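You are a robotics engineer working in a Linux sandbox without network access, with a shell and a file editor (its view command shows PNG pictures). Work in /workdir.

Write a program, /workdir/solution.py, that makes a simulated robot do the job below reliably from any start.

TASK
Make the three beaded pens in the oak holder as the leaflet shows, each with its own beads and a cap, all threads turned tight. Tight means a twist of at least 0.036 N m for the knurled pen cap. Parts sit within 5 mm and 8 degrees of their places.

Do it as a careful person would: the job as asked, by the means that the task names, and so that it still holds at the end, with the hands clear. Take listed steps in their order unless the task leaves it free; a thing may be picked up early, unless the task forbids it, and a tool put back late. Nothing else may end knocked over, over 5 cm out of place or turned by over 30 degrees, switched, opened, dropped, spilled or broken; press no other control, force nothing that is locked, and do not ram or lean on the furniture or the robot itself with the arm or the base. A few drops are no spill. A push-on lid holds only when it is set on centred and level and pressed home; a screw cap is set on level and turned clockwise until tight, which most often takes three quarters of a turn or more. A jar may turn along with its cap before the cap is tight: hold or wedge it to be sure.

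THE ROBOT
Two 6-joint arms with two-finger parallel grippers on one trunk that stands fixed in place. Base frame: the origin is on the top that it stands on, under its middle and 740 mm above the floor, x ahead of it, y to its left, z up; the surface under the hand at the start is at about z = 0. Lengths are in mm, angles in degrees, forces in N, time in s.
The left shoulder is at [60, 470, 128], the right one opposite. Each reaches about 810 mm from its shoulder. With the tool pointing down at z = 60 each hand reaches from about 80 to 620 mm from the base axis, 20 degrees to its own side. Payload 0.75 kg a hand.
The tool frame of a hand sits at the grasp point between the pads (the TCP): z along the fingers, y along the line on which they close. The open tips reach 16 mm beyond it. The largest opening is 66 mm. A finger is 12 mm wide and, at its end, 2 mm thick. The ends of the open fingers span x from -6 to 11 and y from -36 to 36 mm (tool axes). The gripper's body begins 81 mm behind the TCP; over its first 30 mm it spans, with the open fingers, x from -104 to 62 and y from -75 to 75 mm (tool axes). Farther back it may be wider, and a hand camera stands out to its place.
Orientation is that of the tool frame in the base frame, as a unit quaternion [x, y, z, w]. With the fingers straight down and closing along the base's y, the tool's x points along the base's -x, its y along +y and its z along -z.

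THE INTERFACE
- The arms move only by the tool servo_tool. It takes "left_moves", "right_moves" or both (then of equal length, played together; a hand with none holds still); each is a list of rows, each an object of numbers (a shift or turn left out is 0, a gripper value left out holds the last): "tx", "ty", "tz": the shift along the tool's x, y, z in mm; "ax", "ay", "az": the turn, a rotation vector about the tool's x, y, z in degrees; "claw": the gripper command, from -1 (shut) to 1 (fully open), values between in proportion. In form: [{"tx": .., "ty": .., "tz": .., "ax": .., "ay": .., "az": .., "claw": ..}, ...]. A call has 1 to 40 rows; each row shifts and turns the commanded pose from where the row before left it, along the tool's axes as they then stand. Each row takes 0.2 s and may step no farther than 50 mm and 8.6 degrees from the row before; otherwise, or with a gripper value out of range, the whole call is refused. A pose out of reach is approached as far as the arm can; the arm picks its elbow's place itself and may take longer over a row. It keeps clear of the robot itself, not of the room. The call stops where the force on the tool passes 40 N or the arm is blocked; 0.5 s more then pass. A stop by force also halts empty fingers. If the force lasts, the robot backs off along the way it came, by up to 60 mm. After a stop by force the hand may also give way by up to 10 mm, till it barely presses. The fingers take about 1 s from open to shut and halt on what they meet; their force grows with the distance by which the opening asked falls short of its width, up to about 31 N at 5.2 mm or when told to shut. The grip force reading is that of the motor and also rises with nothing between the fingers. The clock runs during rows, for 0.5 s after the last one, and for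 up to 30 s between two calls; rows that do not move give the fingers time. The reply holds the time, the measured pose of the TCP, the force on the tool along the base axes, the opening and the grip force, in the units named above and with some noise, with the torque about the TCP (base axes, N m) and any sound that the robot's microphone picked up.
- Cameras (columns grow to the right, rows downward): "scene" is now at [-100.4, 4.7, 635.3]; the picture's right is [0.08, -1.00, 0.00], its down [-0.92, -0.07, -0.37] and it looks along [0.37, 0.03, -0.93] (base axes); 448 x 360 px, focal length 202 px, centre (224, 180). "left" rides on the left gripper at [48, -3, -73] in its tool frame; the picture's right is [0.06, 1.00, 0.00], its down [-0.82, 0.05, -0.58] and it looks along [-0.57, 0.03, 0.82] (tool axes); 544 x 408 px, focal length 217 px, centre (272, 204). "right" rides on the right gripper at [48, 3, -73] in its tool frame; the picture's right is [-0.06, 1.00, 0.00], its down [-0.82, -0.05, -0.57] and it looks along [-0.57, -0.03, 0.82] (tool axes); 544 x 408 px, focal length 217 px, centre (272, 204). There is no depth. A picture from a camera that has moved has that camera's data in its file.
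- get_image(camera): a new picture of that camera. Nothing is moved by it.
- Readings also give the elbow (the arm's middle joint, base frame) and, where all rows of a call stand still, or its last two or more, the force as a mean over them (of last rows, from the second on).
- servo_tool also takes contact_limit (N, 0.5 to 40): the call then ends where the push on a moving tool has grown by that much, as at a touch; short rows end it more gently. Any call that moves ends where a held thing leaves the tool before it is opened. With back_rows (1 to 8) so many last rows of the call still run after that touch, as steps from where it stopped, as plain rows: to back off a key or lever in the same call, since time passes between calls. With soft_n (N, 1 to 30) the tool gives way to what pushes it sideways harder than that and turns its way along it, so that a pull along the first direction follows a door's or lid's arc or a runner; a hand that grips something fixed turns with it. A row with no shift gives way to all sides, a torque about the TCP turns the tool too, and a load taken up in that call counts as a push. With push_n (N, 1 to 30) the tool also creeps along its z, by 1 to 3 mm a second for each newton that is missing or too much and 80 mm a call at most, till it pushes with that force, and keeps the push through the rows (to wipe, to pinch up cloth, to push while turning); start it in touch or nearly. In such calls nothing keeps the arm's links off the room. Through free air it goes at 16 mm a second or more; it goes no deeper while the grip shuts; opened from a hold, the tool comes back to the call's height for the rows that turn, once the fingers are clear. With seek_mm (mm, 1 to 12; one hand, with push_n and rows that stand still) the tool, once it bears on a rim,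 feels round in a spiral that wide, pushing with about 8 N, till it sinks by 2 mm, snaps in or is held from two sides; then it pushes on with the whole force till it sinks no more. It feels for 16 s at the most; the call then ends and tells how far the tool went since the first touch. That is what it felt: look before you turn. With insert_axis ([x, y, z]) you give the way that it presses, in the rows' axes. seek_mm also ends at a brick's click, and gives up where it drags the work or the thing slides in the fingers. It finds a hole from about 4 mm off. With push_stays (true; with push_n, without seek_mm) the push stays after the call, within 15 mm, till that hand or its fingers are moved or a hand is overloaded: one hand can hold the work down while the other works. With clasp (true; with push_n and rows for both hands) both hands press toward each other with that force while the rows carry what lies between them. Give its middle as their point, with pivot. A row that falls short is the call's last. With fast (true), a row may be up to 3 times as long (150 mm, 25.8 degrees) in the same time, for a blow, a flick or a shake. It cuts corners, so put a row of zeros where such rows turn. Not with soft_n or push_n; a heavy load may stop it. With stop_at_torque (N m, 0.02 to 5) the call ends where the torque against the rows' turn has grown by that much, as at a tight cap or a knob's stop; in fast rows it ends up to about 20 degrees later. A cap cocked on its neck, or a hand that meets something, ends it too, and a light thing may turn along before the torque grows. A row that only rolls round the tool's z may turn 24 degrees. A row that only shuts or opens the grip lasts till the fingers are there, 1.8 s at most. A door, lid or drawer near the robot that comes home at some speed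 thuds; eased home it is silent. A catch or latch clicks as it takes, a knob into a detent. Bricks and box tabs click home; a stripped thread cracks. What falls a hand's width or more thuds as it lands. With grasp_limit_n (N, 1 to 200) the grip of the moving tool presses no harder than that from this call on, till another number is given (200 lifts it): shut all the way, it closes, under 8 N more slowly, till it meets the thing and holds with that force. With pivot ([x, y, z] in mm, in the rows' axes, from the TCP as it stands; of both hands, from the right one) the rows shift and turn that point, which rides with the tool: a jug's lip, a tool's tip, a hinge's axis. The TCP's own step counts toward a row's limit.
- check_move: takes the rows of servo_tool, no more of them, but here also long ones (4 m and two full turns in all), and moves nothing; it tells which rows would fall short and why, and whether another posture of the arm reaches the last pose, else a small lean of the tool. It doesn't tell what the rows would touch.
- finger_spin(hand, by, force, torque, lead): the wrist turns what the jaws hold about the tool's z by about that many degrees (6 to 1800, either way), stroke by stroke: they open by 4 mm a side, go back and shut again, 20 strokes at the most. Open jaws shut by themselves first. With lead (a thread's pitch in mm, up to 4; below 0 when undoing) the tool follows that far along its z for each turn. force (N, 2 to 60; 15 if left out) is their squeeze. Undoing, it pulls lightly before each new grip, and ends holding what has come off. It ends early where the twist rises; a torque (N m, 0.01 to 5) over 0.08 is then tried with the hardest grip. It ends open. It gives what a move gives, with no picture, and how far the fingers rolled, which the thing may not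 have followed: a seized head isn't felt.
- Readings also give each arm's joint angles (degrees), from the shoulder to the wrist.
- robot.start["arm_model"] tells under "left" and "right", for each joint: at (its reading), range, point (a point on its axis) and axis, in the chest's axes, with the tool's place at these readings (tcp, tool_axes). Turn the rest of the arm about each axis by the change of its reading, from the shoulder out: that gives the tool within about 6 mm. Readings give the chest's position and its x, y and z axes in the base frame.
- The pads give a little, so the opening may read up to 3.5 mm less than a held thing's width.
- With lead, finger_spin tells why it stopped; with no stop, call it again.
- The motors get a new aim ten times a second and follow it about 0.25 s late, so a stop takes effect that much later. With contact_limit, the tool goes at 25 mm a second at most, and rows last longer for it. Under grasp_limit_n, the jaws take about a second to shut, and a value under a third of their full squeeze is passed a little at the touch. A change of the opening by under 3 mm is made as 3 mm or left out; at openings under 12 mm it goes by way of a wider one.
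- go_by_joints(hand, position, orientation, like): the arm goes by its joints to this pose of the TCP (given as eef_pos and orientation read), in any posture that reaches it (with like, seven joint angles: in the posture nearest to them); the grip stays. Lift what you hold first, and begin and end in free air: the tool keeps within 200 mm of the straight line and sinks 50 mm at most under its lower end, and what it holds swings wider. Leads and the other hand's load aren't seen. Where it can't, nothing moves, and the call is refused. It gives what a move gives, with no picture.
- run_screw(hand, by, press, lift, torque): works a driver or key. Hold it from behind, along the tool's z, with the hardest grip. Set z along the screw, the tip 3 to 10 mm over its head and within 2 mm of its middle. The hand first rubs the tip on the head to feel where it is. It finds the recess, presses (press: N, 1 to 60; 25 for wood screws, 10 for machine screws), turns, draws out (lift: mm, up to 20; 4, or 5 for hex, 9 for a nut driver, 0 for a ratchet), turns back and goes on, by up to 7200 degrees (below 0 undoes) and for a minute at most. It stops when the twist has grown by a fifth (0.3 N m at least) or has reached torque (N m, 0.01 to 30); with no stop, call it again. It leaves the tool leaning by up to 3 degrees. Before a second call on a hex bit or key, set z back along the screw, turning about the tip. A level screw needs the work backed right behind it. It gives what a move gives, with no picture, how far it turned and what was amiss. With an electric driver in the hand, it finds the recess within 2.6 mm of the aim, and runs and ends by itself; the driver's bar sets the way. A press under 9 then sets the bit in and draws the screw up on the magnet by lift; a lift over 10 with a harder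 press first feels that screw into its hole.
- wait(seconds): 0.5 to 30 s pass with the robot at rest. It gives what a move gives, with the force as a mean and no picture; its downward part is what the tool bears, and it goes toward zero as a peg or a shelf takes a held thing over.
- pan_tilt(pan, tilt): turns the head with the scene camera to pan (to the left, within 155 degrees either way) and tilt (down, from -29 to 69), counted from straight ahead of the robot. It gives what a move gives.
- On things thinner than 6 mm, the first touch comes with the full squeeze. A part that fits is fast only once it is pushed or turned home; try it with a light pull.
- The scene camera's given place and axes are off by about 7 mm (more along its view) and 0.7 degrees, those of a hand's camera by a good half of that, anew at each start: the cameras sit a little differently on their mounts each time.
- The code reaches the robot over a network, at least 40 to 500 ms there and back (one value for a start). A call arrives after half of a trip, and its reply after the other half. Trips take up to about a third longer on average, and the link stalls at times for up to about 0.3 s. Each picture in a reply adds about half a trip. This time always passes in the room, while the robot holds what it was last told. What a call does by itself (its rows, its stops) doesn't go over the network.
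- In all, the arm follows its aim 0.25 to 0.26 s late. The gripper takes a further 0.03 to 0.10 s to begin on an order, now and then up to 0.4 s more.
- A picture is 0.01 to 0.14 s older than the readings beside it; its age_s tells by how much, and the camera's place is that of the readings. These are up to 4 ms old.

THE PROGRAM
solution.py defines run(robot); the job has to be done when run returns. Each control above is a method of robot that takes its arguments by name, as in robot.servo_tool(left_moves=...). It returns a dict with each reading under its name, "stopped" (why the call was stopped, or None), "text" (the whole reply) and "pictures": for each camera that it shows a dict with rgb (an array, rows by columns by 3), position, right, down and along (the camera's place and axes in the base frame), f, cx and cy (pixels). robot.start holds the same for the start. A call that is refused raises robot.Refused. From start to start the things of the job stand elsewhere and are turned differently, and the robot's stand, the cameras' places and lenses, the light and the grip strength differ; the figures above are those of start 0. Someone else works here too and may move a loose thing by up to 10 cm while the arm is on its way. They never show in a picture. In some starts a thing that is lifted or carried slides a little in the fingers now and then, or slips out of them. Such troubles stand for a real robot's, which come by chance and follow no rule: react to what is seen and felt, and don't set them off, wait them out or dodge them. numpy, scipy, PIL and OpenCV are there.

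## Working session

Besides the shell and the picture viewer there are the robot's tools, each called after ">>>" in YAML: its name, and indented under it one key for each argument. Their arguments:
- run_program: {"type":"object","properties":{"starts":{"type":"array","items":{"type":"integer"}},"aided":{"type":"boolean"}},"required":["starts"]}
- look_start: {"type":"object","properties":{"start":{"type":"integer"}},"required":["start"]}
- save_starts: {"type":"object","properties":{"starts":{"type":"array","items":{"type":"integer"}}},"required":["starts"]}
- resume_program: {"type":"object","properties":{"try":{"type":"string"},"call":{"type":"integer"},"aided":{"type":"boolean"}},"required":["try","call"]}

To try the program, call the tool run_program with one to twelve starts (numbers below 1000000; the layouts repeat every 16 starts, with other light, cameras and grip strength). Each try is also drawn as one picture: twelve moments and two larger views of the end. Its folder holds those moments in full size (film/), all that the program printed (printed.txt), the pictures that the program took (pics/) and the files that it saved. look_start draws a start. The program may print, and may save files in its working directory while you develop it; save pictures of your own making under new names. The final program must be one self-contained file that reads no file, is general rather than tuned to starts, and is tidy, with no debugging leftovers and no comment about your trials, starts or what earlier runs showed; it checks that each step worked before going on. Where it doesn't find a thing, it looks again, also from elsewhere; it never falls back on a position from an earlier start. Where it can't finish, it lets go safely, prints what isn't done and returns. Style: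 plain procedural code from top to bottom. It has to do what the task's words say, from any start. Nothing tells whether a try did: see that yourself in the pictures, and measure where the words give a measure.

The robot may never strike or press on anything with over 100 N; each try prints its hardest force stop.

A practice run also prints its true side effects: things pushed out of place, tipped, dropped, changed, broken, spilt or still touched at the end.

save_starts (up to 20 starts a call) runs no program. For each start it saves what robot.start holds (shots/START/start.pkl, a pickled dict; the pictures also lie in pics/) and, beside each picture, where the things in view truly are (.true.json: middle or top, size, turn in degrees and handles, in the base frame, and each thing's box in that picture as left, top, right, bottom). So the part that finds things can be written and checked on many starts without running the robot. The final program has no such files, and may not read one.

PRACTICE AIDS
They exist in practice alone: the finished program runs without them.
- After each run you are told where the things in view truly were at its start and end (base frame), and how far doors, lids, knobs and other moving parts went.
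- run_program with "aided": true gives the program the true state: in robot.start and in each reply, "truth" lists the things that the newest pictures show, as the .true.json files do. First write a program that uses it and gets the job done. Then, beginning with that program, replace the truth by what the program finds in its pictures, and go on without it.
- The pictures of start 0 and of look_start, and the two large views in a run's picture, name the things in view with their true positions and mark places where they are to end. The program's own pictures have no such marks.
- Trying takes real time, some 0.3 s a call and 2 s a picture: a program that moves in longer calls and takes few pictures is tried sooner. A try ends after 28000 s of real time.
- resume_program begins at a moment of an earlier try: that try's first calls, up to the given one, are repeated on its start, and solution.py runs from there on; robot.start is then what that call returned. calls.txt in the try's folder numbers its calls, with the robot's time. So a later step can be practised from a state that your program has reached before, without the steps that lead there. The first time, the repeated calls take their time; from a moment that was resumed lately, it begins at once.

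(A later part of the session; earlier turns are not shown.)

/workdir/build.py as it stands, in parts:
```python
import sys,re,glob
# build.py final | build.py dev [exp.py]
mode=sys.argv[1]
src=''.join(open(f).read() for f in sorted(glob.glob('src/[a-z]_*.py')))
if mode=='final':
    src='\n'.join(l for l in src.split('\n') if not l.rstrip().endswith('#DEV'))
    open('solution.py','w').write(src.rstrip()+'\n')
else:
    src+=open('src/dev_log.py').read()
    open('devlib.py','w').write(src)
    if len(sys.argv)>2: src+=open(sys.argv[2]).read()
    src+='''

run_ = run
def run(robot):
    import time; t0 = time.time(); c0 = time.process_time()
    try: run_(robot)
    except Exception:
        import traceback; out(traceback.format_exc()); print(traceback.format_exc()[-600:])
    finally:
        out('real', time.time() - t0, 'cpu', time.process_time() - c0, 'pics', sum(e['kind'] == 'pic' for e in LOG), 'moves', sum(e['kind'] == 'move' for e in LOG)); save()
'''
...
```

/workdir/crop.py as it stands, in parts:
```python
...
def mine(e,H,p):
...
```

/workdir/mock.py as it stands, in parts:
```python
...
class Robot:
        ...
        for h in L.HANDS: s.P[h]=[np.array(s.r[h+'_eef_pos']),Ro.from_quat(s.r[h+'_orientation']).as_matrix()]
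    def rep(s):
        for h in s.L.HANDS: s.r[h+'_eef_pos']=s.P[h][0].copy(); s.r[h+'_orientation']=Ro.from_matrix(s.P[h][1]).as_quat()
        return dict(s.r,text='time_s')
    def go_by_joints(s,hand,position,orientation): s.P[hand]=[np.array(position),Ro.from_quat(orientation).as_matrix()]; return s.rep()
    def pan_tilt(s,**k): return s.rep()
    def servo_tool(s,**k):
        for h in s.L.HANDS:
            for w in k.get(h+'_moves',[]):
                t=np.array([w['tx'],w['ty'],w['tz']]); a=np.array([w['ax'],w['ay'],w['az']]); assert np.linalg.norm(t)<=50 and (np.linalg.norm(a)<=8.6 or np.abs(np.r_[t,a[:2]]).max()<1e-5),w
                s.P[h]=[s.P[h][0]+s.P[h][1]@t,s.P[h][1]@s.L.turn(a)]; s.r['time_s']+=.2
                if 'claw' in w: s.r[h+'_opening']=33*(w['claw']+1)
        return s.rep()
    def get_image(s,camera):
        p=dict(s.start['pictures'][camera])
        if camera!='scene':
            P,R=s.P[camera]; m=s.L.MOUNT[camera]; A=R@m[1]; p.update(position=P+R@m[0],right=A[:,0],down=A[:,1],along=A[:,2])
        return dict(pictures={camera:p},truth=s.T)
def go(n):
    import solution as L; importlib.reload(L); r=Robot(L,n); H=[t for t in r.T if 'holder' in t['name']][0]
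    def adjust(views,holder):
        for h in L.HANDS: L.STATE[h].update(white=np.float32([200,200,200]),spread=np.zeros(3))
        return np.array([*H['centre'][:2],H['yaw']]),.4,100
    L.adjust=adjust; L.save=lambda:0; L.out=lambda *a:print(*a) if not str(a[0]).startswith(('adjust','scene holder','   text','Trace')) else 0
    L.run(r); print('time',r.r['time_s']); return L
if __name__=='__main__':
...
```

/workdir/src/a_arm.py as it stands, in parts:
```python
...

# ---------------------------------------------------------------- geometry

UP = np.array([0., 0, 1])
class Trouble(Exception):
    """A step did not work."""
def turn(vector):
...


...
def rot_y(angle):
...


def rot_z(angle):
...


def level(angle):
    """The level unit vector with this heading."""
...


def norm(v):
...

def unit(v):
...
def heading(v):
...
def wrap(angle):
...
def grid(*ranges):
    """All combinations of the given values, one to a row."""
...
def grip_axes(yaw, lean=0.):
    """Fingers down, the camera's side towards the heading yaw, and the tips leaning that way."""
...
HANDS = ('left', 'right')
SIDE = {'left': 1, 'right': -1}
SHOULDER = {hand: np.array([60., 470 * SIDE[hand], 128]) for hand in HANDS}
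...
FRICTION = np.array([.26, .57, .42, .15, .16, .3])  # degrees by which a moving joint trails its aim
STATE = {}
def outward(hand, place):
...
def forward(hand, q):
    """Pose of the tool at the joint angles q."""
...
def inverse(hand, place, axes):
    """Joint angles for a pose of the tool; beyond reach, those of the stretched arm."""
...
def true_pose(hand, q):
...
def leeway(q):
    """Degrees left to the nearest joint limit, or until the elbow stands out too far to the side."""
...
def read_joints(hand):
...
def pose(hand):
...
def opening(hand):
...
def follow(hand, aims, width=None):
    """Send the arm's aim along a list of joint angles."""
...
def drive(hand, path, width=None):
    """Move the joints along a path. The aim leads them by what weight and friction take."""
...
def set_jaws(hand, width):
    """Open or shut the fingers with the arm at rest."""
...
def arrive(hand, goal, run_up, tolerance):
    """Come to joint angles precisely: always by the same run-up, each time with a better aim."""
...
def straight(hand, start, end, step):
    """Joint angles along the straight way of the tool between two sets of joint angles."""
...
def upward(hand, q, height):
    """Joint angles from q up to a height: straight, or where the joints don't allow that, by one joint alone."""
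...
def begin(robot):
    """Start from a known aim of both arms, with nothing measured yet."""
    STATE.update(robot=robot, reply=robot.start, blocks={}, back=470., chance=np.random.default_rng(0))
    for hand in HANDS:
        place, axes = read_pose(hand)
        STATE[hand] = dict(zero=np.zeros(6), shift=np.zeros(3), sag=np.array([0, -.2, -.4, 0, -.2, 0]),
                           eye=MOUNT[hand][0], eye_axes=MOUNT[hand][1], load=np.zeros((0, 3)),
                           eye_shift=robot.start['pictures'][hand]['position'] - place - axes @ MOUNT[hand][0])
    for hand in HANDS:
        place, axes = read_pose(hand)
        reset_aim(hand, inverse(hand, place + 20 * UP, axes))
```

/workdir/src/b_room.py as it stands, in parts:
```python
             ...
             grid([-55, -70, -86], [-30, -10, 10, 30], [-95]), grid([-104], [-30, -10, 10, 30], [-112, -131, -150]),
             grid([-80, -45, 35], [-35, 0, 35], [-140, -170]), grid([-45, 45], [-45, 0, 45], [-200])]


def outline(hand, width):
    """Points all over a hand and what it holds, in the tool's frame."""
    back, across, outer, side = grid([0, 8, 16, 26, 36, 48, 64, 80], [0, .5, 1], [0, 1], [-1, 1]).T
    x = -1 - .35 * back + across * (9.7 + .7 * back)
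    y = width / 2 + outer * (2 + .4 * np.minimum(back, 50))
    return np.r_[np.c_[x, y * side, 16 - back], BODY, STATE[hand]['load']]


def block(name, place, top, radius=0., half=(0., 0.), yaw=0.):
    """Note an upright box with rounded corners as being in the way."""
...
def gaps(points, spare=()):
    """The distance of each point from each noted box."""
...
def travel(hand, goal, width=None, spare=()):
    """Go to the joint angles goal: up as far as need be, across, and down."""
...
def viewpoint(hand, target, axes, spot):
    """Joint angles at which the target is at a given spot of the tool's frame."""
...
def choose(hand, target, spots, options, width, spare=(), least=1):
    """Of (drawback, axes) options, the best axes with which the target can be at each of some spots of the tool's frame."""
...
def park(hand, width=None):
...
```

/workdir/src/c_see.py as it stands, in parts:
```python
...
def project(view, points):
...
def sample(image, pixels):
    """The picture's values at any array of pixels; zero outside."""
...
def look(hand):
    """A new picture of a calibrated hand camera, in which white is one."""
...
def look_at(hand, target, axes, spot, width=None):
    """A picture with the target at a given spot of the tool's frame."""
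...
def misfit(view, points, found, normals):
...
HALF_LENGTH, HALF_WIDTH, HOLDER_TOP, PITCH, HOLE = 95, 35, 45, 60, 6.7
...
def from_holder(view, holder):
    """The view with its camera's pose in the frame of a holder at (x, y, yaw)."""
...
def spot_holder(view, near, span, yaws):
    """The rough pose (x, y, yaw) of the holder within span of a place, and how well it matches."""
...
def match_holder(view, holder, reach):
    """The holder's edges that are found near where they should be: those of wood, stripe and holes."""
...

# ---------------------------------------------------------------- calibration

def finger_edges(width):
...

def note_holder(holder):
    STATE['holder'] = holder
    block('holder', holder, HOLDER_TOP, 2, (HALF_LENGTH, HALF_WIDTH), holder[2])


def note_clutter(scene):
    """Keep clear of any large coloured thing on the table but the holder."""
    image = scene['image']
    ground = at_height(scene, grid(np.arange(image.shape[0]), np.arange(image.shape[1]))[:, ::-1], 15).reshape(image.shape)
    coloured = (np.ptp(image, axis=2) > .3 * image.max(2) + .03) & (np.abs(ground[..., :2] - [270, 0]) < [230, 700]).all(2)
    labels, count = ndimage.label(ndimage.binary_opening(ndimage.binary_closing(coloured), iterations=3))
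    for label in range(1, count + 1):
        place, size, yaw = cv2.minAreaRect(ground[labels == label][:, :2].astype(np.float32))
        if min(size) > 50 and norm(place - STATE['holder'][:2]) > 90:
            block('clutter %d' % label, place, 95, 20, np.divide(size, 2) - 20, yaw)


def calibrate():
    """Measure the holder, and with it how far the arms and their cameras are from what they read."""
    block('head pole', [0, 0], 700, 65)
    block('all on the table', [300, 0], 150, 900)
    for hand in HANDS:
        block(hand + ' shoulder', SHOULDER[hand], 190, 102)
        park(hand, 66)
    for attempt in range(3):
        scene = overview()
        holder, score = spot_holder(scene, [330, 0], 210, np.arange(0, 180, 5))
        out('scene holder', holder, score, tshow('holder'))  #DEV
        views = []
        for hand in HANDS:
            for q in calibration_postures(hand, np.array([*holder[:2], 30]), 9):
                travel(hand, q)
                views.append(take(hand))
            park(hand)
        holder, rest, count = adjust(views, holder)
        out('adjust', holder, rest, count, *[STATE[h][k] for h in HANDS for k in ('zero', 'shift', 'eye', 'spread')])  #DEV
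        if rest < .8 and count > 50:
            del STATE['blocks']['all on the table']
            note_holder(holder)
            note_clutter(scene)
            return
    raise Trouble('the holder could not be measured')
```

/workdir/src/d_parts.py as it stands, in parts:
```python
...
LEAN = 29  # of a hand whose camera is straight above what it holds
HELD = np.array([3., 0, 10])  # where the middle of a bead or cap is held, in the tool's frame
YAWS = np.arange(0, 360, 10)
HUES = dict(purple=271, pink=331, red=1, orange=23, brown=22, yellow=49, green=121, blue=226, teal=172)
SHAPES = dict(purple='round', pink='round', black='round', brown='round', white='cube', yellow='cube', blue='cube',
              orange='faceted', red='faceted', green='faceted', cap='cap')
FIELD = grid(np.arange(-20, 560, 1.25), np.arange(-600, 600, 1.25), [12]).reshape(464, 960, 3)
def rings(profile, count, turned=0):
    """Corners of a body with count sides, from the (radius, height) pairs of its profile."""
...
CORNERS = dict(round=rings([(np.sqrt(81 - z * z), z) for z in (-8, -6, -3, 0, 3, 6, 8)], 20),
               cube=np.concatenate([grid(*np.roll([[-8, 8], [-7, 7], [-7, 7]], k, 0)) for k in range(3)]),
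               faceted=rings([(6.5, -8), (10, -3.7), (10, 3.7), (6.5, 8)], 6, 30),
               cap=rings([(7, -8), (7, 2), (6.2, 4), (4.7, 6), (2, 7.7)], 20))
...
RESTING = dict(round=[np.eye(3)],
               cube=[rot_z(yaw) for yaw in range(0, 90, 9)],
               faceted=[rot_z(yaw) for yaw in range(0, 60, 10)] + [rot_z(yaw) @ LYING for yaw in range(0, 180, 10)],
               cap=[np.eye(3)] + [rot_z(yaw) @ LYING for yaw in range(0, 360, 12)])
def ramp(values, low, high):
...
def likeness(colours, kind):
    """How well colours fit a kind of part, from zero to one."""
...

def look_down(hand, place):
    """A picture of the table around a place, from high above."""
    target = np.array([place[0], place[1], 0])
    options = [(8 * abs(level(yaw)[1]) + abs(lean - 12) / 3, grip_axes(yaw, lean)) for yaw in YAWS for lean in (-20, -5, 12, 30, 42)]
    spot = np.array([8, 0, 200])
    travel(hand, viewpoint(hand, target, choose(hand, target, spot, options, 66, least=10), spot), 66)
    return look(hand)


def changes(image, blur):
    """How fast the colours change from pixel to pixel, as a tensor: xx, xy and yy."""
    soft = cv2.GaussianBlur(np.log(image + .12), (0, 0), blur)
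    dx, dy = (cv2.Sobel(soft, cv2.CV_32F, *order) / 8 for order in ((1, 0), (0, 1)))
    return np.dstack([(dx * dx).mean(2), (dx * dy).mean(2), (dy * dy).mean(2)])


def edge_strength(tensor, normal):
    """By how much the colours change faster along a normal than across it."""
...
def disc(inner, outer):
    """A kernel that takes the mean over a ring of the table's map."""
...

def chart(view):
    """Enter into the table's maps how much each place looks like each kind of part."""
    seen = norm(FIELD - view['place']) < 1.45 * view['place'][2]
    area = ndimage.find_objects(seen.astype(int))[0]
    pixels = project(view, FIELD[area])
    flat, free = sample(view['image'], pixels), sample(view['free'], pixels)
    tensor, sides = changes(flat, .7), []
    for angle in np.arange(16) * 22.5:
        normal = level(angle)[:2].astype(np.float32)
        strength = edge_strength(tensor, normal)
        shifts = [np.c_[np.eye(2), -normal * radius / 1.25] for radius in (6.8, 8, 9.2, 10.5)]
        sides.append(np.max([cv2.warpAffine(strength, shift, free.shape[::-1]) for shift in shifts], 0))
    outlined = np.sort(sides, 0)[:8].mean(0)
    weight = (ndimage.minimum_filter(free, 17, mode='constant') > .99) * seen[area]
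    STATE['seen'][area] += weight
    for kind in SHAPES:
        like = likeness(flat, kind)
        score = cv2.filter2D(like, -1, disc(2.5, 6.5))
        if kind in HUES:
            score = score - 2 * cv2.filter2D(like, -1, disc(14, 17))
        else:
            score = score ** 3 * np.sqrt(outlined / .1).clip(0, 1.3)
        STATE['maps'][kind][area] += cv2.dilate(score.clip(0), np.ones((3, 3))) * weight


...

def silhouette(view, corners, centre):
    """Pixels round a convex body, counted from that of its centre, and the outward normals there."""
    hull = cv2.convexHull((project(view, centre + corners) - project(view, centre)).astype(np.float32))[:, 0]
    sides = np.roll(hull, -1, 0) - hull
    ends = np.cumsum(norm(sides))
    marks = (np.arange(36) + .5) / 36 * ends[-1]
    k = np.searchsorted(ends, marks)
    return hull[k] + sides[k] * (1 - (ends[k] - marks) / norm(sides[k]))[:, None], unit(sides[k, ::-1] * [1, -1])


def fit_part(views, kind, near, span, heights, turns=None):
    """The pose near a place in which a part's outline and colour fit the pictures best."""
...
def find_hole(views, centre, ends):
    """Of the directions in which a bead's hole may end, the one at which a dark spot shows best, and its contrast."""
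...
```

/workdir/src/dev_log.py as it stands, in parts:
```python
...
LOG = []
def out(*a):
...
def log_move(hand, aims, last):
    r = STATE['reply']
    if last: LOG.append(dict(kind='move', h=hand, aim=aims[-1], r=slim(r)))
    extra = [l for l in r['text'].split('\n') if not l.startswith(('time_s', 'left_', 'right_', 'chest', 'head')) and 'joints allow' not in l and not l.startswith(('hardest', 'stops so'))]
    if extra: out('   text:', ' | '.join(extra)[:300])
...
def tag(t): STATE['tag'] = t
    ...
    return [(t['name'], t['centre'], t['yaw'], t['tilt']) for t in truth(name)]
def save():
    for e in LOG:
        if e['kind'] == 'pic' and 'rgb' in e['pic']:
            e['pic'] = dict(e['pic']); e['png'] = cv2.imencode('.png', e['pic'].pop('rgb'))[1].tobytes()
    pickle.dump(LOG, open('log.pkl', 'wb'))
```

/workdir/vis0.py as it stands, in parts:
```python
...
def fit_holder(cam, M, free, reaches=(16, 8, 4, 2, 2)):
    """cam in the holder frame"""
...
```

```bash
cd /workdir && python - <<'E'
s=open('src/c_see.py').read()
s=s.replace("""    block('all on the table', [300, 0], 150, 900)
    for hand in HANDS:
        block(hand + ' shoulder'""","""    block('the unknown', [300, 0], 150, 900)
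    for hand in HANDS:
        block(hand + ' shoulder'""")
s=s.replace("            del STATE['blocks']['all on the table']\n","")
s=s.replace('''# ---------------------------------------------------------------- calibration
''','''def fit_holder(views, holder):
    """The holder's pose near a given one that fits the pictures best, and how many edges per picture agree with it."""
    def misfits(trial, matches):
        return np.concatenate([(trial - holder) / 30] + [misfit(from_holder(view, trial), *found) + spread for view, match in zip(views, matches)
                                                         for found, spread in zip(match, STATE[view['hand']]['spread'])])
    fitted = holder
    for reach in (12, 6, 3):
        matches = [match_holder(view, fitted, reach)[:1 if reach > 6 else 2] for view in views]
        fitted = least_squares(misfits, fitted, args=(matches,), loss='soft_l1', f_scale=reach / 5).x
    return fitted, (np.abs(misfits(fitted, matches)) < 1.5).sum() / len(views)


def note_holder(holder):
    STATE['holder'] = holder
    block('holder', holder, HOLDER_TOP, 2, (HALF_LENGTH, HALF_WIDTH), holder[2])
    for colour in STATE['done']:
        block(colour + ' pen', socket(colour), 154, 11)


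def socket(colour):
    """The place on the table under the holder's hole for a pen."""
    x, y, yaw = STATE['holder']
    return np.array([x, y, 0]) + PITCH * (list(DESIGN).index(colour) - 1) * level(yaw)


def check_holder(views):
    """Follow the holder if it has slid a little."""
    holder, agreeing = fit_holder(views, STATE['holder'])
    out('check holder', holder - STATE['holder'], agreeing)  #DEV
    if agreeing < 18:
        raise Trouble('the holder is not where it was')
    note_holder(holder)


# ---------------------------------------------------------------- calibration
''')
s=s.replace('''def note_holder(holder):
    STATE['holder'] = holder
    block('holder', holder, HOLDER_TOP, 2, (HALF_LENGTH, HALF_WIDTH), holder[2])


def note_clutter''','def note_clutter')
open('src/c_see.py','w').write(s)

s=open('src/a_arm.py').read()
s=s.replace('''# ---------------------------------------------------------------- geometry
''','''# The leaflet's pens from left to right, seen from the holder's red stripe, each with its beads from the bottom up.
DESIGN = dict(pink=('purple', 'white', 'orange'), teal=('yellow', 'red', 'black'), purple=('green', 'pink', 'blue'))


# ---------------------------------------------------------------- geometry
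''')
s=s.replace("blocks={}, back=470.,","blocks={}, back=470., done={},")
open('src/a_arm.py','w').write(s)

s=open('src/d_parts.py').read()
a=s.index("def look_down("); b=s.index("def changes(")
s=s[:a]+s[b:]
a=s.index("def chart("); b=s.index("def silhouette(")
s=s[:a]+'''def chart(views, field):
    """Maps of how much each place of the field looks like each kind of part."""
    maps, counts = {kind: np.zeros(field.shape[:2], np.float32) for kind in SHAPES}, np.zeros(field.shape[:2], np.float32)
    for view in views:
        seen = norm(field - view['place']) < 1.45 * view['place'][2]
        area = ndimage.find_objects(seen.astype(int))[0]
        pixels = project(view, field[area])
        flat, free = sample(view['image'], pixels), sample(view['free'], pixels)
        tensor, sides = changes(flat, .7), []
        for angle in np.arange(16) * 22.5:
            normal = level(angle)[:2].astype(np.float32)
            strength = edge_strength(tensor, normal)
            shifts = [np.c_[np.eye(2), -normal * radius / 1.25] for radius in (6.8, 8, 9.2, 10.5)]
            sides.append(np.max([cv2.warpAffine(strength, shift, free.shape[::-1]) for shift in shifts], 0))
        outlined = np.sort(sides, 0)[:8].mean(0)
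        weight = (ndimage.minimum_filter(free, 17, mode='constant') > .99) * seen[area]
        counts[area] += weight
        for kind in SHAPES:
            like = likeness(flat, kind)
            score = cv2.filter2D(like, -1, disc(2.5, 6.5))
            if kind in HUES:
                score = score - 2 * cv2.filter2D(like, -1, disc(14, 17))
            else:
                score = score ** 3 * np.sqrt(outlined / .1).clip(0, 1.3)
            maps[kind][area] += cv2.dilate(score.clip(0), np.ones((3, 3))) * weight
    return {kind: cv2.GaussianBlur(maps[kind] / (counts + .25), (0, 0), 1.5) for kind in SHAPES}


'''+s[b:]
open('src/d_parts.py','w').write(s)
E
cat > src/e_survey.py <<'E'
# ---------------------------------------------------------------- finding things

OUTLOOKS = np.array([[130, 170, 0], [250, 150, 0], [370, 150, 0], [485, 150, 0], [485, 380, 0], [370, 380, 0], [250, 380, 0], [150, 300, 0]])
PEN_GRIP, PEN_FOOT, ROD_TIP, COLLAR = 82, 69, 143, 89  # heights; the foot's counts down from the grip


def look_down(hand, target):
    """A picture of the table around a place, from high above."""
    options = [(8 * abs(level(yaw)[1]) + abs(lean - 12) / 3, grip_axes(yaw, lean)) for yaw in YAWS for lean in (-20, -5, 12, 30)]
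    spot = np.array([8, 0, 205])
    return look_at(hand, target, choose(hand, target, [spot], options, 66, least=10), spot, 66)


def find_pen(views, colour, places):
    """Of some places, the one at which an upright pen's barrel shows best, and how well."""
    barrel = rings([(4.5, height) for height in (54, 62, 70, 78)], 6 if len(places) < 9999 else 2)
    total, seen = np.zeros((2, len(places)))
    for view in views:
        pixels = project(view, places[:, None] + barrel)
        total += sample(likeness(view['image'], colour) * view['free'], pixels).mean(1)
        seen += sample(view['free'], pixels).mean(1)
    scores = total / (seen + .3)
    best = (scores > .93 * scores.max()) & (norm(places - places[scores.argmax()]) < 6)
    return places[best | (scores == scores.max())].mean(0), scores.max()


def note_pens(views):
    """Note where the pens stand that are not yet in the holder, and the block that they stand in."""
    STATE['pens'] = {}
    for colour in DESIGN:
        if colour not in STATE['done']:
            place, score = find_pen(views, colour, FIELD[::3, ::3].reshape(-1, 3) * [1, 1, 0])
            out('pen', colour, place, score, err(colour + ' pen', place))  #DEV
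            STATE['blocks'].pop(colour + ' pen', None)
            if score > .35:
                STATE['pens'][colour] = place
                block(colour + ' pen', place, 151, 10)
    if len(STATE['pens']) == len(DESIGN):
        row = sorted(STATE['pens'].values(), key=lambda place: place[1])
        block('pen block', (row[0] + row[-1]) / 2, 46, 5, (90, 15), heading(row[-1] - row[0]))


def note_part(place):
    """A loose part is noted smaller than it is, so that the hand keeps off it where it can."""
    block(('part', *place[:2]), place, place[2] + 3, 3)


def unnote_parts(place, reach):
    STATE['blocks'] = {name: box for name, box in STATE['blocks'].items() if name[0] != 'part' or norm(box[:2] - place[:2]) > reach}


def note_parts(views):
    """Note the places where each kind of bead and the caps may lie, the likeliest first."""
    unnote_parts(UP, np.inf)
    solid = [name for name in STATE['blocks'] if name not in ('holder', 'pen block')]
    field = FIELD + HOLDER_TOP * UP * (gaps(FIELD.reshape(-1, 3), solid).min(1) < -2).reshape(*FIELD.shape[:2], 1)
    STATE['parts'] = {}
    for kind, scores in chart(views, field).items():
        peaks = (scores == cv2.dilate(scores, np.ones((17, 17)))) & (scores > .25) & (field[..., 0] < 540)
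        found = sorted(zip(scores[peaks], field[peaks]), key=lambda peak: -peak[0])[:8]
        STATE['parts'][kind] = [place for score, place in found if gaps(place[None], SHOULDERS).min() > -2]
        out('   ', kind, [(round(float(score), 2), *place.round().tolist()) for score, place in found[:5 if kind in ('cap', 'white', 'black') else 2]])  #DEV
    for kind, places in STATE['parts'].items():
        for place in places[:3 if kind in ('cap', 'brown') else 1]:
            note_part(place)


def survey():
    """Look over the whole table with both hands, and note what is where."""
    block('the unknown', [300, 0], 150, 900)
    tag('survey')  #DEV
    views = []
    for hand in HANDS:
        for place in OUTLOOKS * [1, SIDE[hand], 0] + STATE['chance'].uniform(-20, 20, OUTLOOKS.shape) * [1, 1, 0]:
            try:
                views.append(look_down(hand, place))
            except Trouble:
                continue
        park(hand)
    del STATE['blocks']['the unknown']
    near = sorted(views, key=lambda view: norm(view['place'][:2] - STATE['holder'][:2]))[:4]
    holder = max((spot_holder(view, STATE['holder'], 130, STATE['holder'][2] + np.arange(-60, 61, 5)) for view in near), key=lambda fit: fit[1])[0]
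    holder, agreeing = fit_holder(near, holder)
    out('survey holder', holder - STATE['holder'], agreeing, len(views))  #DEV
    if agreeing > 18:
        note_holder(holder)
    note_pens(views)
    note_parts(views)


E
cat > src/f_pick.py <<'E'
# ---------------------------------------------------------------- taking and putting down

WIDTHS = dict(round=16.8, cube=15.2, faceted=16.8, cap=12.9, pen=9.5)  # what the opening reads with each in the fingers
ENDS = np.array([rot_z(yaw) @ rot_y(tilt)[:, 2] for tilt in range(0, 91, 5) for yaw in np.arange(0, 360, 300 / (tilt + .5))])


def spot_at(lean, rise, side=0., ahead=0.):
    """Where a thing is in the tool's frame before the hand has come down to it."""
    return HELD + grip_axes(0, lean).T @ [ahead, side, -rise]


def least_lean(hand, target, leans):
    """The first of some leans with which the hand gets a little beyond a target."""
    beyond = target + 20 * level(outward(hand, target))
    enough = [lean for lean in leans if sum(leeway(viewpoint(hand, beyond, grip_axes(yaw, lean), HELD)) > 4 for yaw in YAWS) > 2]
    return (enough + [leans[-1]])[0]


def rise(hand, height, width=None):
    """Go straight up by a height."""
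    drive(hand, upward(hand, read_joints(hand), pose(hand)[0][2] + height), width)


def check_grip(hand, shape):
    if abs(opening(hand) - WIDTHS[shape]) > 2.2:
        raise Trouble('the %s hand does not hold a %s part' % (hand, shape))


def grasp(hand, centre, axes, shape, height):
    """Come down from just above a thing, shut the fingers on it and lift it by a height."""
    goal = viewpoint(hand, centre, axes, HELD)
    arrive(hand, goal, viewpoint(hand, centre + 20 * UP, axes, HELD) - goal + [.6, 0, 0, 0, 0, 0], 1)
    set_jaws(hand, 0)
    out('grip', shape, opening(hand))  #DEV
    check_grip(hand, shape)
    STATE[hand]['up'] = pose(hand)[1].T @ UP
    rise(hand, height)
    check_grip(hand, shape)


def let_go(hand, height):
    """Open the fingers and go up."""
    set_jaws(hand, 32)
    STATE[hand]['load'] = np.zeros((0, 3))
    rise(hand, height)


def lying_hole(hand, part, views):
    """The direction of the hole of a bead that shows none from above, from pictures taken aslant."""
    shape, first = SHAPES[part['kind']], heading(part['axes'][:, 1])
    spot, ends = spot_at(-25, 28), ENDS
    if shape != 'round':
        ends = np.array([level(first + yaw) for yaw in ((0, 90) if shape == 'cube' else range(0, 180, 5))])
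    for facing in (first, first + 90):
        options = [(abs(wrap(2 * (yaw - facing))) / 6 + abs(lean + 25) / 2, grip_axes(yaw, lean)) for yaw in YAWS for lean in (-25, -15, -5)]
        views = views + [look_at(hand, part['centre'], choose(hand, part['centre'], [spot], options, 66), spot, 66)]
    part = fit_part(views, part['kind'], part['centre'], 2, part['centre'][2] + np.arange(-4, 5, 2))
    return part, *find_hole(views[-2:], part['centre'], ends)


def examine(hand, kind, near):
    """A close look at what may be a part: its pose with the direction that is to point up, or None."""
    spots = [spot_at(LEAN, 32, side) for side in (-30, 30, 0)]
    axes = choose(hand, near, spots, [(0, grip_axes(yaw, LEAN)) for yaw in YAWS], 66)
    tag('top ' + kind)  #DEV
    views = [look_at(hand, near, axes, spot, 66) for spot in spots]
    part = fit_part(views, kind, near, 8, near[2] + np.array([-4, 0, 4]))
    up, contrast = find_hole(views, part['centre'], ENDS[ENDS[:, 2] > .5])
    out('examine', kind, part['centre'], 'clear', part['clear'], 'colour', part['colour'], up, contrast, part['axes'][:, 2], err(kind, part['centre']))  #DEV
    if part['clear'] < .62 or part['colour'] < .75 or kind == 'cap' and contrast > .6:
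        return None
    if kind == 'cap':
        up = part['axes'][:, 2]
    elif contrast > .3 and up[2] > (.94 if SHAPES[kind] == 'round' else .8):
        up = UP
        part = fit_part(views, kind, part['centre'], 1, part['centre'][2] + np.array([-1, 1]), [axes for axes in RESTING[SHAPES[kind]] if axes[2, 2]])
    elif contrast < .3:
        tag('side ' + kind)  #DEV
        part, up, contrast = lying_hole(hand, part, views)
        out('lying', part['centre'], part['clear'], up, contrast, err(kind, part['centre']))  #DEV
        if contrast < .15:
            return None
    return dict(part, up=up, view=views[-1])


def crowding(part, yaw):
    """How much of the ground that the fingers sweep is taken by a board's rim or its pins."""
    image = part['view']['image']
    swept = grid(np.arange(-7, 8), np.r_[-19:-11, 12:20], [-5]) @ rot_z(yaw).T + part['centre']
    pins = ramp(cv2.morphologyEx(image.max(2), cv2.MORPH_TOPHAT, np.ones((7, 7))), .1, .25)
    rim = ramp(np.ptp(image, axis=2), .1, .2) * (part['centre'][2] < 12)
    return min(sample(pins + rim, project(part['view'], swept)).mean() * 100, 8)


def pick(hand, part, yaws, lean):
    """Take a part with the best of some yaws of the hand."""
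    centre, shape = part['centre'], SHAPES[part['kind']]
    unnote_parts(centre, 14)
    axes = choose(hand, centre, [HELD, spot_at(lean, 25)], [(crowding(part, yaw), grip_axes(yaw, lean)) for yaw in yaws], 32)
    tag('hover ' + part['kind'])  #DEV
    view = look_at(hand, centre, axes, spot_at(lean, 25), 32)
    again = fit_part([view], part['kind'], centre, 3, [centre[2]], [part['axes']])
    out('hover', again['centre'] - centre, again['clear'], again['colour'], 'yaw', heading(axes[:, 0]), 'lean', lean)  #DEV
    grasp(hand, again['centre'], axes, shape, 30)
    STATE[hand]['load'] = HELD + CORNERS['cube']
    return axes


def stand_up(hand, part):
    """Take a lying part across its axis, and put it back with the hand tipped the other way."""
    centre, up = part['centre'], part['up']
    tilt = np.degrees(np.arccos(up[2]))
    ways = [(heading(-up), tilt)] + [(heading(up), 180 - tilt)] * bool(part['kind'] != 'cap' and tilt > 80) + [(heading(up), -tilt)] * bool(tilt < 80)
    unnote_parts(centre, 14)
    options = []
    for yaw, swing in ways:
        for lean in (38, 29, 10, -10, -30):
            after = np.clip(lean - swing, -46, 38)
            if abs(lean - after - swing) < 16:
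                options.append((abs(lean - after - swing) / 4 + abs(lean - LEAN) / 10 + crowding(part, yaw), grip_axes(yaw, lean), yaw, lean, after))
    axes = choose(hand, centre, [HELD, HELD + [0, 0, 25]], [option[:2] for option in options], 32)
    _, _, yaw, lean, after = next(option for option in options if option[1] is axes)
    spots = [spot_at(after, 1.5), spot_at(after, 25)]
    axes = choose(hand, centre, spots, [(crowding(part, yaw), grip_axes(yaw, after)) for yaw in YAWS], 32)
    pick(hand, part, [yaw], lean)
    travel(hand, viewpoint(hand, centre, axes, spots[1]))
    goal = viewpoint(hand, centre, axes, spots[0])
    arrive(hand, goal, viewpoint(hand, centre, axes, spots[1]) - goal, 3)
    let_go(hand, 30)


def nearer(place):
    return 'left' if place[1] > 0 else 'right'


def fetch(kind, target):
    """Take a bead or cap upright, in a grip with which it can be brought to a target. Returns the hand."""
    places = STATE['parts'][kind]
    while places:
        near = places.pop(0)
        hand = nearer(near)
        STATE['back'] = max(470, near[0] + 22)
        for attempt in range(4):
            part = examine(hand, kind, near)
            if part is None:
                break
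            if part['up'][2] < .99:
                stand_up(hand, part)
                near = part['centre']
                continue
            flats = dict(cube=90, faceted=60).get(SHAPES[kind], 10)
            pick(hand, part, heading(part['axes'][:, 1]) + 90 * (flats == 60) + np.arange(0, 360, flats), least_lean(hand, target, (LEAN, 36, 42)))
            return hand
        park(hand)
    raise Trouble('no %s part was found' % kind)


E
cat > src/g_pens.py <<'E'
# ---------------------------------------------------------------- the pens

def look_at_pen(hand, colour, near, axes, lean):
    """The place of an upright pen, from two pictures."""
    tag('pen ' + colour)  #DEV
    views = [look_at(hand, near + PEN_GRIP * UP, axes, spot, 40) for spot in pen_spots(lean)[:2]]
    place, score = find_pen(views, colour, near + grid(np.arange(-15, 15, .5), np.arange(-15, 15, .5), [0]))
    out('look at pen', colour, place - near, score, err(colour + ' pen', place))  #DEV
    if score < .5:
        raise Trouble('the %s pen is not where it should be' % colour)
    return place


def pen_spots(lean):
    return [spot_at(lean, 88, -35, -25), spot_at(lean, 88, 35, -25), HELD]


def fetch_pen(colour):
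    """Draw a pen out of its block. Returns the hand and its lean."""
    if colour not in STATE['pens']:
        raise Trouble('the %s pen was not found' % colour)
    near, name = STATE['pens'].pop(colour), colour + ' pen'
    hand = nearer(near)
    lean = least_lean(hand, socket(colour) + 140 * UP, (12, 20, 29))
    axes = choose(hand, near + PEN_GRIP * UP, pen_spots(lean), [(0, grip_axes(yaw, lean)) for yaw in YAWS], 40, [name])
    centre = look_at_pen(hand, colour, near, axes, lean) + PEN_GRIP * UP
    travel(hand, viewpoint(hand, centre, axes, spot_at(lean, 88)), 32)
    del STATE['blocks'][name]
    drive(hand, straight(hand, read_joints(hand), viewpoint(hand, centre, axes, spot_at(lean, 20)), 20))
    grasp(hand, centre, axes, 'pen', 60)
    STATE[hand]['load'] = HELD + np.linspace(-PEN_FOOT, 30, 6)[:, None] * STATE[hand]['up']
    return hand, lean


def insert_pen(colour):
    """Bring a pen into its hole of the holder."""
    hand, lean = fetch_pen(colour)
    lowest = (HOLDER_TOP + PEN_FOOT - 24) * UP
    spots = [HELD, spot_at(lean, 50)] + [spot + spot_at(lean, -8) - HELD for spot in pen_spots(lean)[:2]]
    STATE[hand]['load'], load = np.zeros((0, 3)), STATE[hand]['load']
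    axes = choose(hand, socket(colour) + lowest, spots, [(0, grip_axes(yaw, lean)) for yaw in YAWS], 32)
    STATE[hand]['load'] = load
    tag('over ' + colour)  #DEV
    check_holder([look_at(hand, socket(colour) + lowest, axes, spots[1])])
    check_grip(hand, 'pen')
    start, goal = (viewpoint(hand, socket(colour) + lowest, axes, spot_at(lean, height)) for height in (46, 32))
    arrive(hand, goal, start - goal + [.6, 0, 0, 0, 0, 0], 1)
    for height in (18, 0):
        goal = viewpoint(hand, socket(colour) + lowest, axes, spot_at(lean, height))
        drive(hand, straight(hand, read_joints(hand), goal, 6))
        out('insert', pose(hand)[0] - true_pose(hand, goal)[0])  #DEV
        if pose(hand)[0][2] > true_pose(hand, goal)[0][2] + 5:
            raise Trouble('the %s pen does not go into its hole' % colour)
    let_go(hand, 80)
    place = look_at_pen(hand, colour, socket(colour), axes, lean)
    if norm(place - socket(colour)) > 5:
        raise Trouble('the %s pen is not in its hole' % colour)
    STATE['done'][colour] = []
    note_holder(STATE['holder'])


E
cat > src/h_thread.py <<'E'
# ---------------------------------------------------------------- threading

RUN_UP = np.array([1.5, -2, -1.5, 1.5, 1.5, 1.5])


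def find_rod(views, near, span):
    """The place of a rod's tip near a given one, from the two edges that the rod shows in each picture."""
    layers = [np.dstack([changes(view['image'], .7), view['free']]) for view in views]
    for step, count in ((.25, 4 * span), (.1, 3)):
        steps = np.arange(-count, count + 1) * step
        tips = near + grid(steps, steps, [0])
        scores = np.zeros(len(tips))
        for view, layer in zip(views, layers):
            across = unit(np.cross(UP, near - view['place']))
            normal = unit(project(view, near + across) - project(view, near))
            sides = [edge_strength(sample(layer, project(view, tips[:, None] + side * across - np.arange(2, 30, 2)[:, None] * UP)), normal)
                     for side in (-1.5, 1.5)]
            scores += np.sqrt(np.sqrt(sides[0].clip(0, .16) * sides[1].clip(0, .16)) / .1).mean(1) / len(views)
        near = tips[scores.argmax()]
    return near, scores.max()


def in_hand(hand, kind, views):
    """The centre of the held part in the tool's frame."""
    centres = []
    for view in views:
        place, axes = view['tool']
        near = place + axes @ HELD
        part = fit_part([view], kind, near, 5, [near[2]])
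        up, contrast = find_hole([view], part['centre'], ENDS[ENDS[:, 2] > .7])
        centres.append((part['centre'] - place) @ axes)
        out('in hand', centres[-1], part['clear'], part['colour'], up, contrast)  #DEV
    return np.mean(centres, 0)


def dip(hand, height):
    """Go down to a height by the shoulder alone, in short steps. Tells whether nothing was in the way."""
    start, top = STATE[hand]['aim'], pose(hand)[0][2]
    lever = norm((pose(hand)[0] - SHOULDER[hand])[:2])
    eased = start + FRICTION * np.sign(RUN_UP) * [.7, 0, .7, .7, .7, .7]
    for depth in np.arange(8, 34, 4):
        follow(hand, [eased + [0, np.degrees((depth - back) / lever), 0, 0, 0, 0] for back in (4, 2, 0)])
        out('   dip', depth, top - pose(hand)[0][2], pose(hand)[0])  #DEV
        if pose(hand)[0][2] < height:
            return True
        if depth - (top - pose(hand)[0][2]) > 6:
            break
    return False


def bring_onto_rod(hand, kind, colour, depth):
    """Bring the held part down on the rod of a pen, by a depth."""
    up = STATE[hand]['up']
    lean, tip = heading([-up[2], up[0]]), socket(colour) + ROD_TIP * UP
    spots = [spot_at(lean, 24, -32, -28), spot_at(lean, 24, 32, -28)]
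    options = [(0, grip_axes(yaw, lean)) for yaw in YAWS]
    for attempt in range(6):
        axes = choose(hand, tip, spots + [HELD], options, 32, [colour + ' pen'])
        tag('rod %s %s' % (colour, kind))  #DEV
        views = [look_at(hand, tip, axes, spot) for spot in spots]
        check_grip(hand, SHAPES[kind])
        check_holder(views)
        centre = in_hand(hand, kind, views)
        tip, score = find_rod(views, socket(colour) + ROD_TIP * UP, 5)
        out('rod', tip - socket(colour), score, 'yaw', heading(axes[:, 0]), 'lean', lean)  #DEV
        goal = viewpoint(hand, tip + 15 * UP, axes, centre)
        arrive(hand, goal, RUN_UP, .4)
        if dip(hand, true_pose(hand, goal)[0][2] - 7 - depth):
            return
        tag('miss')  #DEV
        look(hand)  #DEV
        rise(hand, 16)
    raise Trouble('the %s part does not go onto the rod' % kind)


def thread_bead(colour, kind):
    """Put a bead on the rod of a pen."""
    hand = fetch(kind, socket(colour) + 165 * UP)
    bring_onto_rod(hand, kind, colour, 9)
    tag('on ' + kind)  #DEV
    look(hand)  #DEV
    let_go(hand, 28)
    view = look(hand)
    top = socket(colour) + (COLLAR + 16 * len(STATE['done'][colour]) + 15) * UP
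    like = sample(likeness(view['image'], kind), project(view, top + rings([(4.5, 0), (6, -1)], 12))).mean()
    out('THREADED', kind, like, err(kind, top - 7 * UP))  #DEV
    if like < .5:
        raise Trouble('the %s bead is not on its pen' % kind)
    STATE['done'][colour].append(kind)


E
python - <<'E'
s=open('/workdir/src/b_room.py').read()
s=s.replace("def outline(","SHOULDERS = [hand + ' shoulder' for hand in HANDS]\n\n\ndef outline(").replace("[-200])]\n\n\nSHOULDERS","[-200])]\nSHOULDERS")
open('/workdir/src/b_room.py','w').write(s)
s=open('/workdir/src/dev_log.py').read()
s=s.replace("def save():",'''def mine(p):
    if 'H' not in STATE:
        STATE['H'] = [t for e in LOG if e['kind'] == 'pic' and e['tag'] == 'cal' for t in e['truth'] if 'holder' in t['name']][-1]; STATE['h0'] = STATE['holder']
    t = STATE['H']; h = STATE['h0']
    return np.r_[h[:2], 0] + rot_z(wrap(h[2] - t['yaw'])) @ (np.array(p) - [*t['centre'][:2], 0])
def err(name, p):
    T = [t for t in STATE.get('truth') or [] if (t['name'].startswith(name) and (name.endswith('pen') or t['name'].endswith('bead'))) or (name == 'cap' and t['name'].endswith('cap'))]
    if not T: return '-'
    t = min(T, key=lambda t: norm(mine(t['centre']) - p))
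    return 'err', p - mine(t['centre']), t['tilt']
def save():''')
s=s.replace("not l.startswith(('hardest', 'stops so'))","not l.startswith(('hardest', 'stops so'))")
open('/workdir/src/dev_log.py','w').write(s)
E
cat > exp.py <<'E'
def run(robot):
    begin(robot); tag('cal')
    calibrate(); mine([0,0,0])
    survey()
    for colour in DESIGN:
        insert_pen(colour)
    park('left')
    for layer in range(3):
        for colour in DESIGN:
            for k in range(2):
                try: thread_bead(colour, DESIGN[colour][layer]); break
                except Trouble as e:
                    out('TROUBLE', e)
                    if opening('right') < 20 and opening('right') > 5: return
                    let_go('right', 40); survey()
    park('right')
E
python build.py dev exp.py && echo ok
```

```text
ok
```

```bash
cd /workdir && python - <<'E'
s=open('src/f_pick.py').read()
s=s.replace("""[(heading(up), 180 - tilt)] * bool(part['kind'] != 'cap' and tilt > 80) + [(heading(up), -tilt)] * bool(tilt < 80)""","""[(heading(up), -tilt)] + [(heading(up), 180 - tilt)] * bool(part['kind'] != 'cap' and tilt > 80)""")
s=s.replace("for lean in (38, 29, 10, -10, -30):","for lean in (38, 29, 10, -10, -30, -42):")
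open('src/f_pick.py','w').write(s)
s=open('mock.py').read()
s=s.replace("def go_by_joints(s,hand,position,orientation):","def go_by_joints(s,hand,position,orientation,like=None):")
s=s.replace("s.P[h]=[s.P[h][0]+s.P[h][1]@t,s.P[h][1]@s.L.turn(a)]; s.r['time_s']+=.2","s.P[h]=[s.P[h][0]+s.P[h][1]@t,s.P[h][1]@s.L.turn(a)]; s.r['time_s']+=.2")
s=s.replace("""s.r[h+'_eef_pos']=s.P[h][0].copy(); s.r[h+'_orientation']=Ro.from_matrix(s.P[h][1]).as_quat()""","""
            p,R=s.read(h); s.r[h+'_eef_pos']=p; s.r[h+'_orientation']=Ro.from_matrix(R).as_quat()""").replace("for h in s.L.HANDS: \n","for h in s.L.HANDS:\n")
s=s.replace("    def rep(s):","""    def read(s,h):
        L=s.L; a=L.inverse(h,*s.P[h]); a=a-np.array([0,-.2,-.4,0,-.2,0])+[0,np.sin(np.radians(a[1]+11)),0,0,0,0]
        s.q[h]=np.clip(s.q.get(h,a),a-L.FRICTION,a+L.FRICTION); return L.forward(h,s.q[h])
    q={}
    def rep(s):""")
s=s.replace("s.r['time_s']+=.2\n","s.r['time_s']+=.2; s.read(h)\n").replace("P,R=s.P[camera];","P,R=s.read(camera);")
s=s.replace("    L.adjust=adjust;","""    def T(kind): return [t for t in r.T if (t['name'].startswith(kind) and t['name'].endswith('bead')) or (kind=='cap' and t['name'].endswith('cap'))]
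    pens={t['name'].split()[0]:np.array([*t['centre'][:2],0.]) for t in r.T if t['name'].endswith('pen blank')}
    for k,c in enumerate(L.DESIGN): pens.setdefault(c,np.array([380.,200+60*k,0]))
    def find_pen(views,c,places): return (pens[c] if len(places)>9999 else places.mean(0)),1.
    def note_parts(views):
        L.STATE['parts']={k:[np.array(t['centre'],float) for t in T(k)] or [np.array([300.,-250,16])] for k in L.SHAPES}
        L.STATE['parts']['cap']=[np.array(t['centre'],float) for t in T('cap')]+[np.array([250.,250+40*k,16]) for k in range(3)]
        for k,P in L.STATE['parts'].items():
            for p in P[:3]: L.note_part(p)
    def examine(hand,kind,near,orig=L.examine):
        part=orig(hand,kind,near); t=[t for t in T(kind) if L.norm(t['centre']-near)<3]
        if t:
            t=t[0]; part['axes']=L.rot_z(t['yaw'])
            if t['tilt'] not in (0,180) and not t.get('up'):
                t['up']=1; part['up']=L.rot_z(t['yaw']-90*(kind!='cap'))@L.rot_y(min(t['tilt'],180-t['tilt']))[:,2]; L.lying_hole(hand,part,[])
        return part
    L.find_pen=find_pen; L.note_parts=note_parts; L.examine=examine; L.fit_holder=lambda v,h:(L.STATE['holder'],50); L.spot_holder=lambda v,n,s,y:(np.array([*H['centre'][:2],H['yaw']]),1)
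    L.fit_part=lambda views,kind,near,*a:dict(kind=kind,centre=near,axes=np.eye(3),clear=1,colour=1); L.find_hole=lambda *a:(L.UP,.5); L.find_rod=lambda v,n,s:(n,1)
    L.check_grip=lambda *a:0; L.likeness=lambda im,k:np.ones(im.shape[:2],np.float32); L.log_pic=lambda *a:0; L.mine=lambda p:p; L.crowding=lambda *a:0
    L.adjust=adjust;""")
s=s.replace("if not str(a[0]).startswith(('adjust','scene holder','   text','Trace')) else 0","if str(a[0]).startswith(tuple(SHOW)) else 0")
s=s.replace("def go(n):","import os\nSHOW=os.environ.get('SHOW','tight,TROUBLE').split(',')\ndef go(n):")
s=s.replace("print('time',r.r['time_s'])","print(n,'time',round(r.r['time_s']),{k:len(v) for k,v in L.STATE['done'].items()})")
open('mock.py','w').write(s)
E
python build.py dev exp.py && time SHOW=tight,TROUBLE,rod,hover,arrive python mock.py 0 2>&1 | tail -50 | cut -c1-200
```

```text
arrive 1 [-0.13 -0.15 -0.01]
Traceback (most recent call last):
  File "/workdir/solution.py", line 1318, in run
    try: run_(robot)
         ~~~~^^^^^^^
  File "/workdir/solution.py", line 1302, in run
    insert_pen(colour)
    ~~~~~~~~~~^^^^^^^^
  File "/workdir/solution.py", line 1142, in insert_pen
    axes = choose(hand, socket(colour) + lowest, spots, [(0, grip_axes(yaw, lean)) for yaw in YAWS], 32)
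  File "/workdir/solution.py", line 333, in choose
    raise Trouble('the %s hand has no way to %s' % (hand, np.round(target)))
solution.Trouble: the left hand has no way to [344. -12.  90.]

0 time 126 {}
real	0m2.062s
user	0m1.898s
sys	0m0.210s
```

```bash
cd /workdir && cat > tmp/d.py <<'E'
import mock, numpy as np
L=mock.go(0)
print({k:np.round(v) for k,v in L.STATE['blocks'].items() if k[0]!='part'})
t=np.array([344,-12,90.])
for lean in (12,20,29):
  print(lean,[ (y,[round(L.leeway(L.viewpoint('left',t,L.grip_axes(y,lean),s))) for s in [L.HELD,L.spot_at(lean,50)]+L.pen_spots(lean)[:2]]) for y in range(240,400,20)])
E
PYTHONPATH=. python tmp/d.py 2>&1 | tail -4 | cut -c1-900
```

```text
    ^^^^^^^^^^^^^^^^^^^^
  File "/workdir/solution.py", line 1, in <module>
    import cv2
ModuleNotFoundError: No module named 'cv2'
```

```bash
cd /workdir && echo $PYTHONPATH; cp tmp/d.py d.py; python d.py 2>&1 | tail -4 | cut -c1-900
```

```text
{'head pole': array([  0.,   0.,   0.,   0.,   0.,  65., 700.]), 'left shoulder': array([ 60., 470.,   0.,   0.,   0., 102., 190.]), 'right shoulder': array([  60., -470.,    0.,    0.,    0.,  102.,  190.]), 'holder': array([284., -17.,  -3.,  95.,  35.,   2.,  45.]), 'clutter 2': array([256., 587.,   0.,  71.,  88.,  20.,  95.]), 'teal pen': array([370., 345.,   0.,   0.,   0.,  10., 151.]), 'purple pen': array([367., 285.,   0.,   0.,   0.,  10., 151.]), 'pen block': array([366., 285.,   2.,  90.,  15.,   5.,  46.])}
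12 [(240, [31, 21, -13, 23]), (260, [32, 28, -13, 21]), (280, [10, 9, -13, 3]), (300, [-13, -13, -10, -11]), (320, [8, 8, 2, -13]), (340, [30, 28, 21, -13]), (360, [31, 21, 23, -13]), (380, [23, 10, 21, -13])]
20 [(240, [37, 29, -13, 31]), (260, [37, 35, 3, 28]), (280, [13, 12, 12, 5]), (300, [-13, -13, -9, -11]), (320, [12, 11, 4, 11]), (340, [36, 34, 27, 4]), (360, [37, 30, 31, -13]), (380, [25, 15, 25, -13])]
29 [(240, [39, 36, -3, 39]), (260, [41, 40, 23, 35]), (280, [20, 17, 17, 9]), (300, [-13, -13, -8, -10]), (320, [19, 16, 8, 15]), (340, [40, 41, 33, 24]), (360, [40, 37, 40, -1]), (380, [28, 19, 29, -13])]
```

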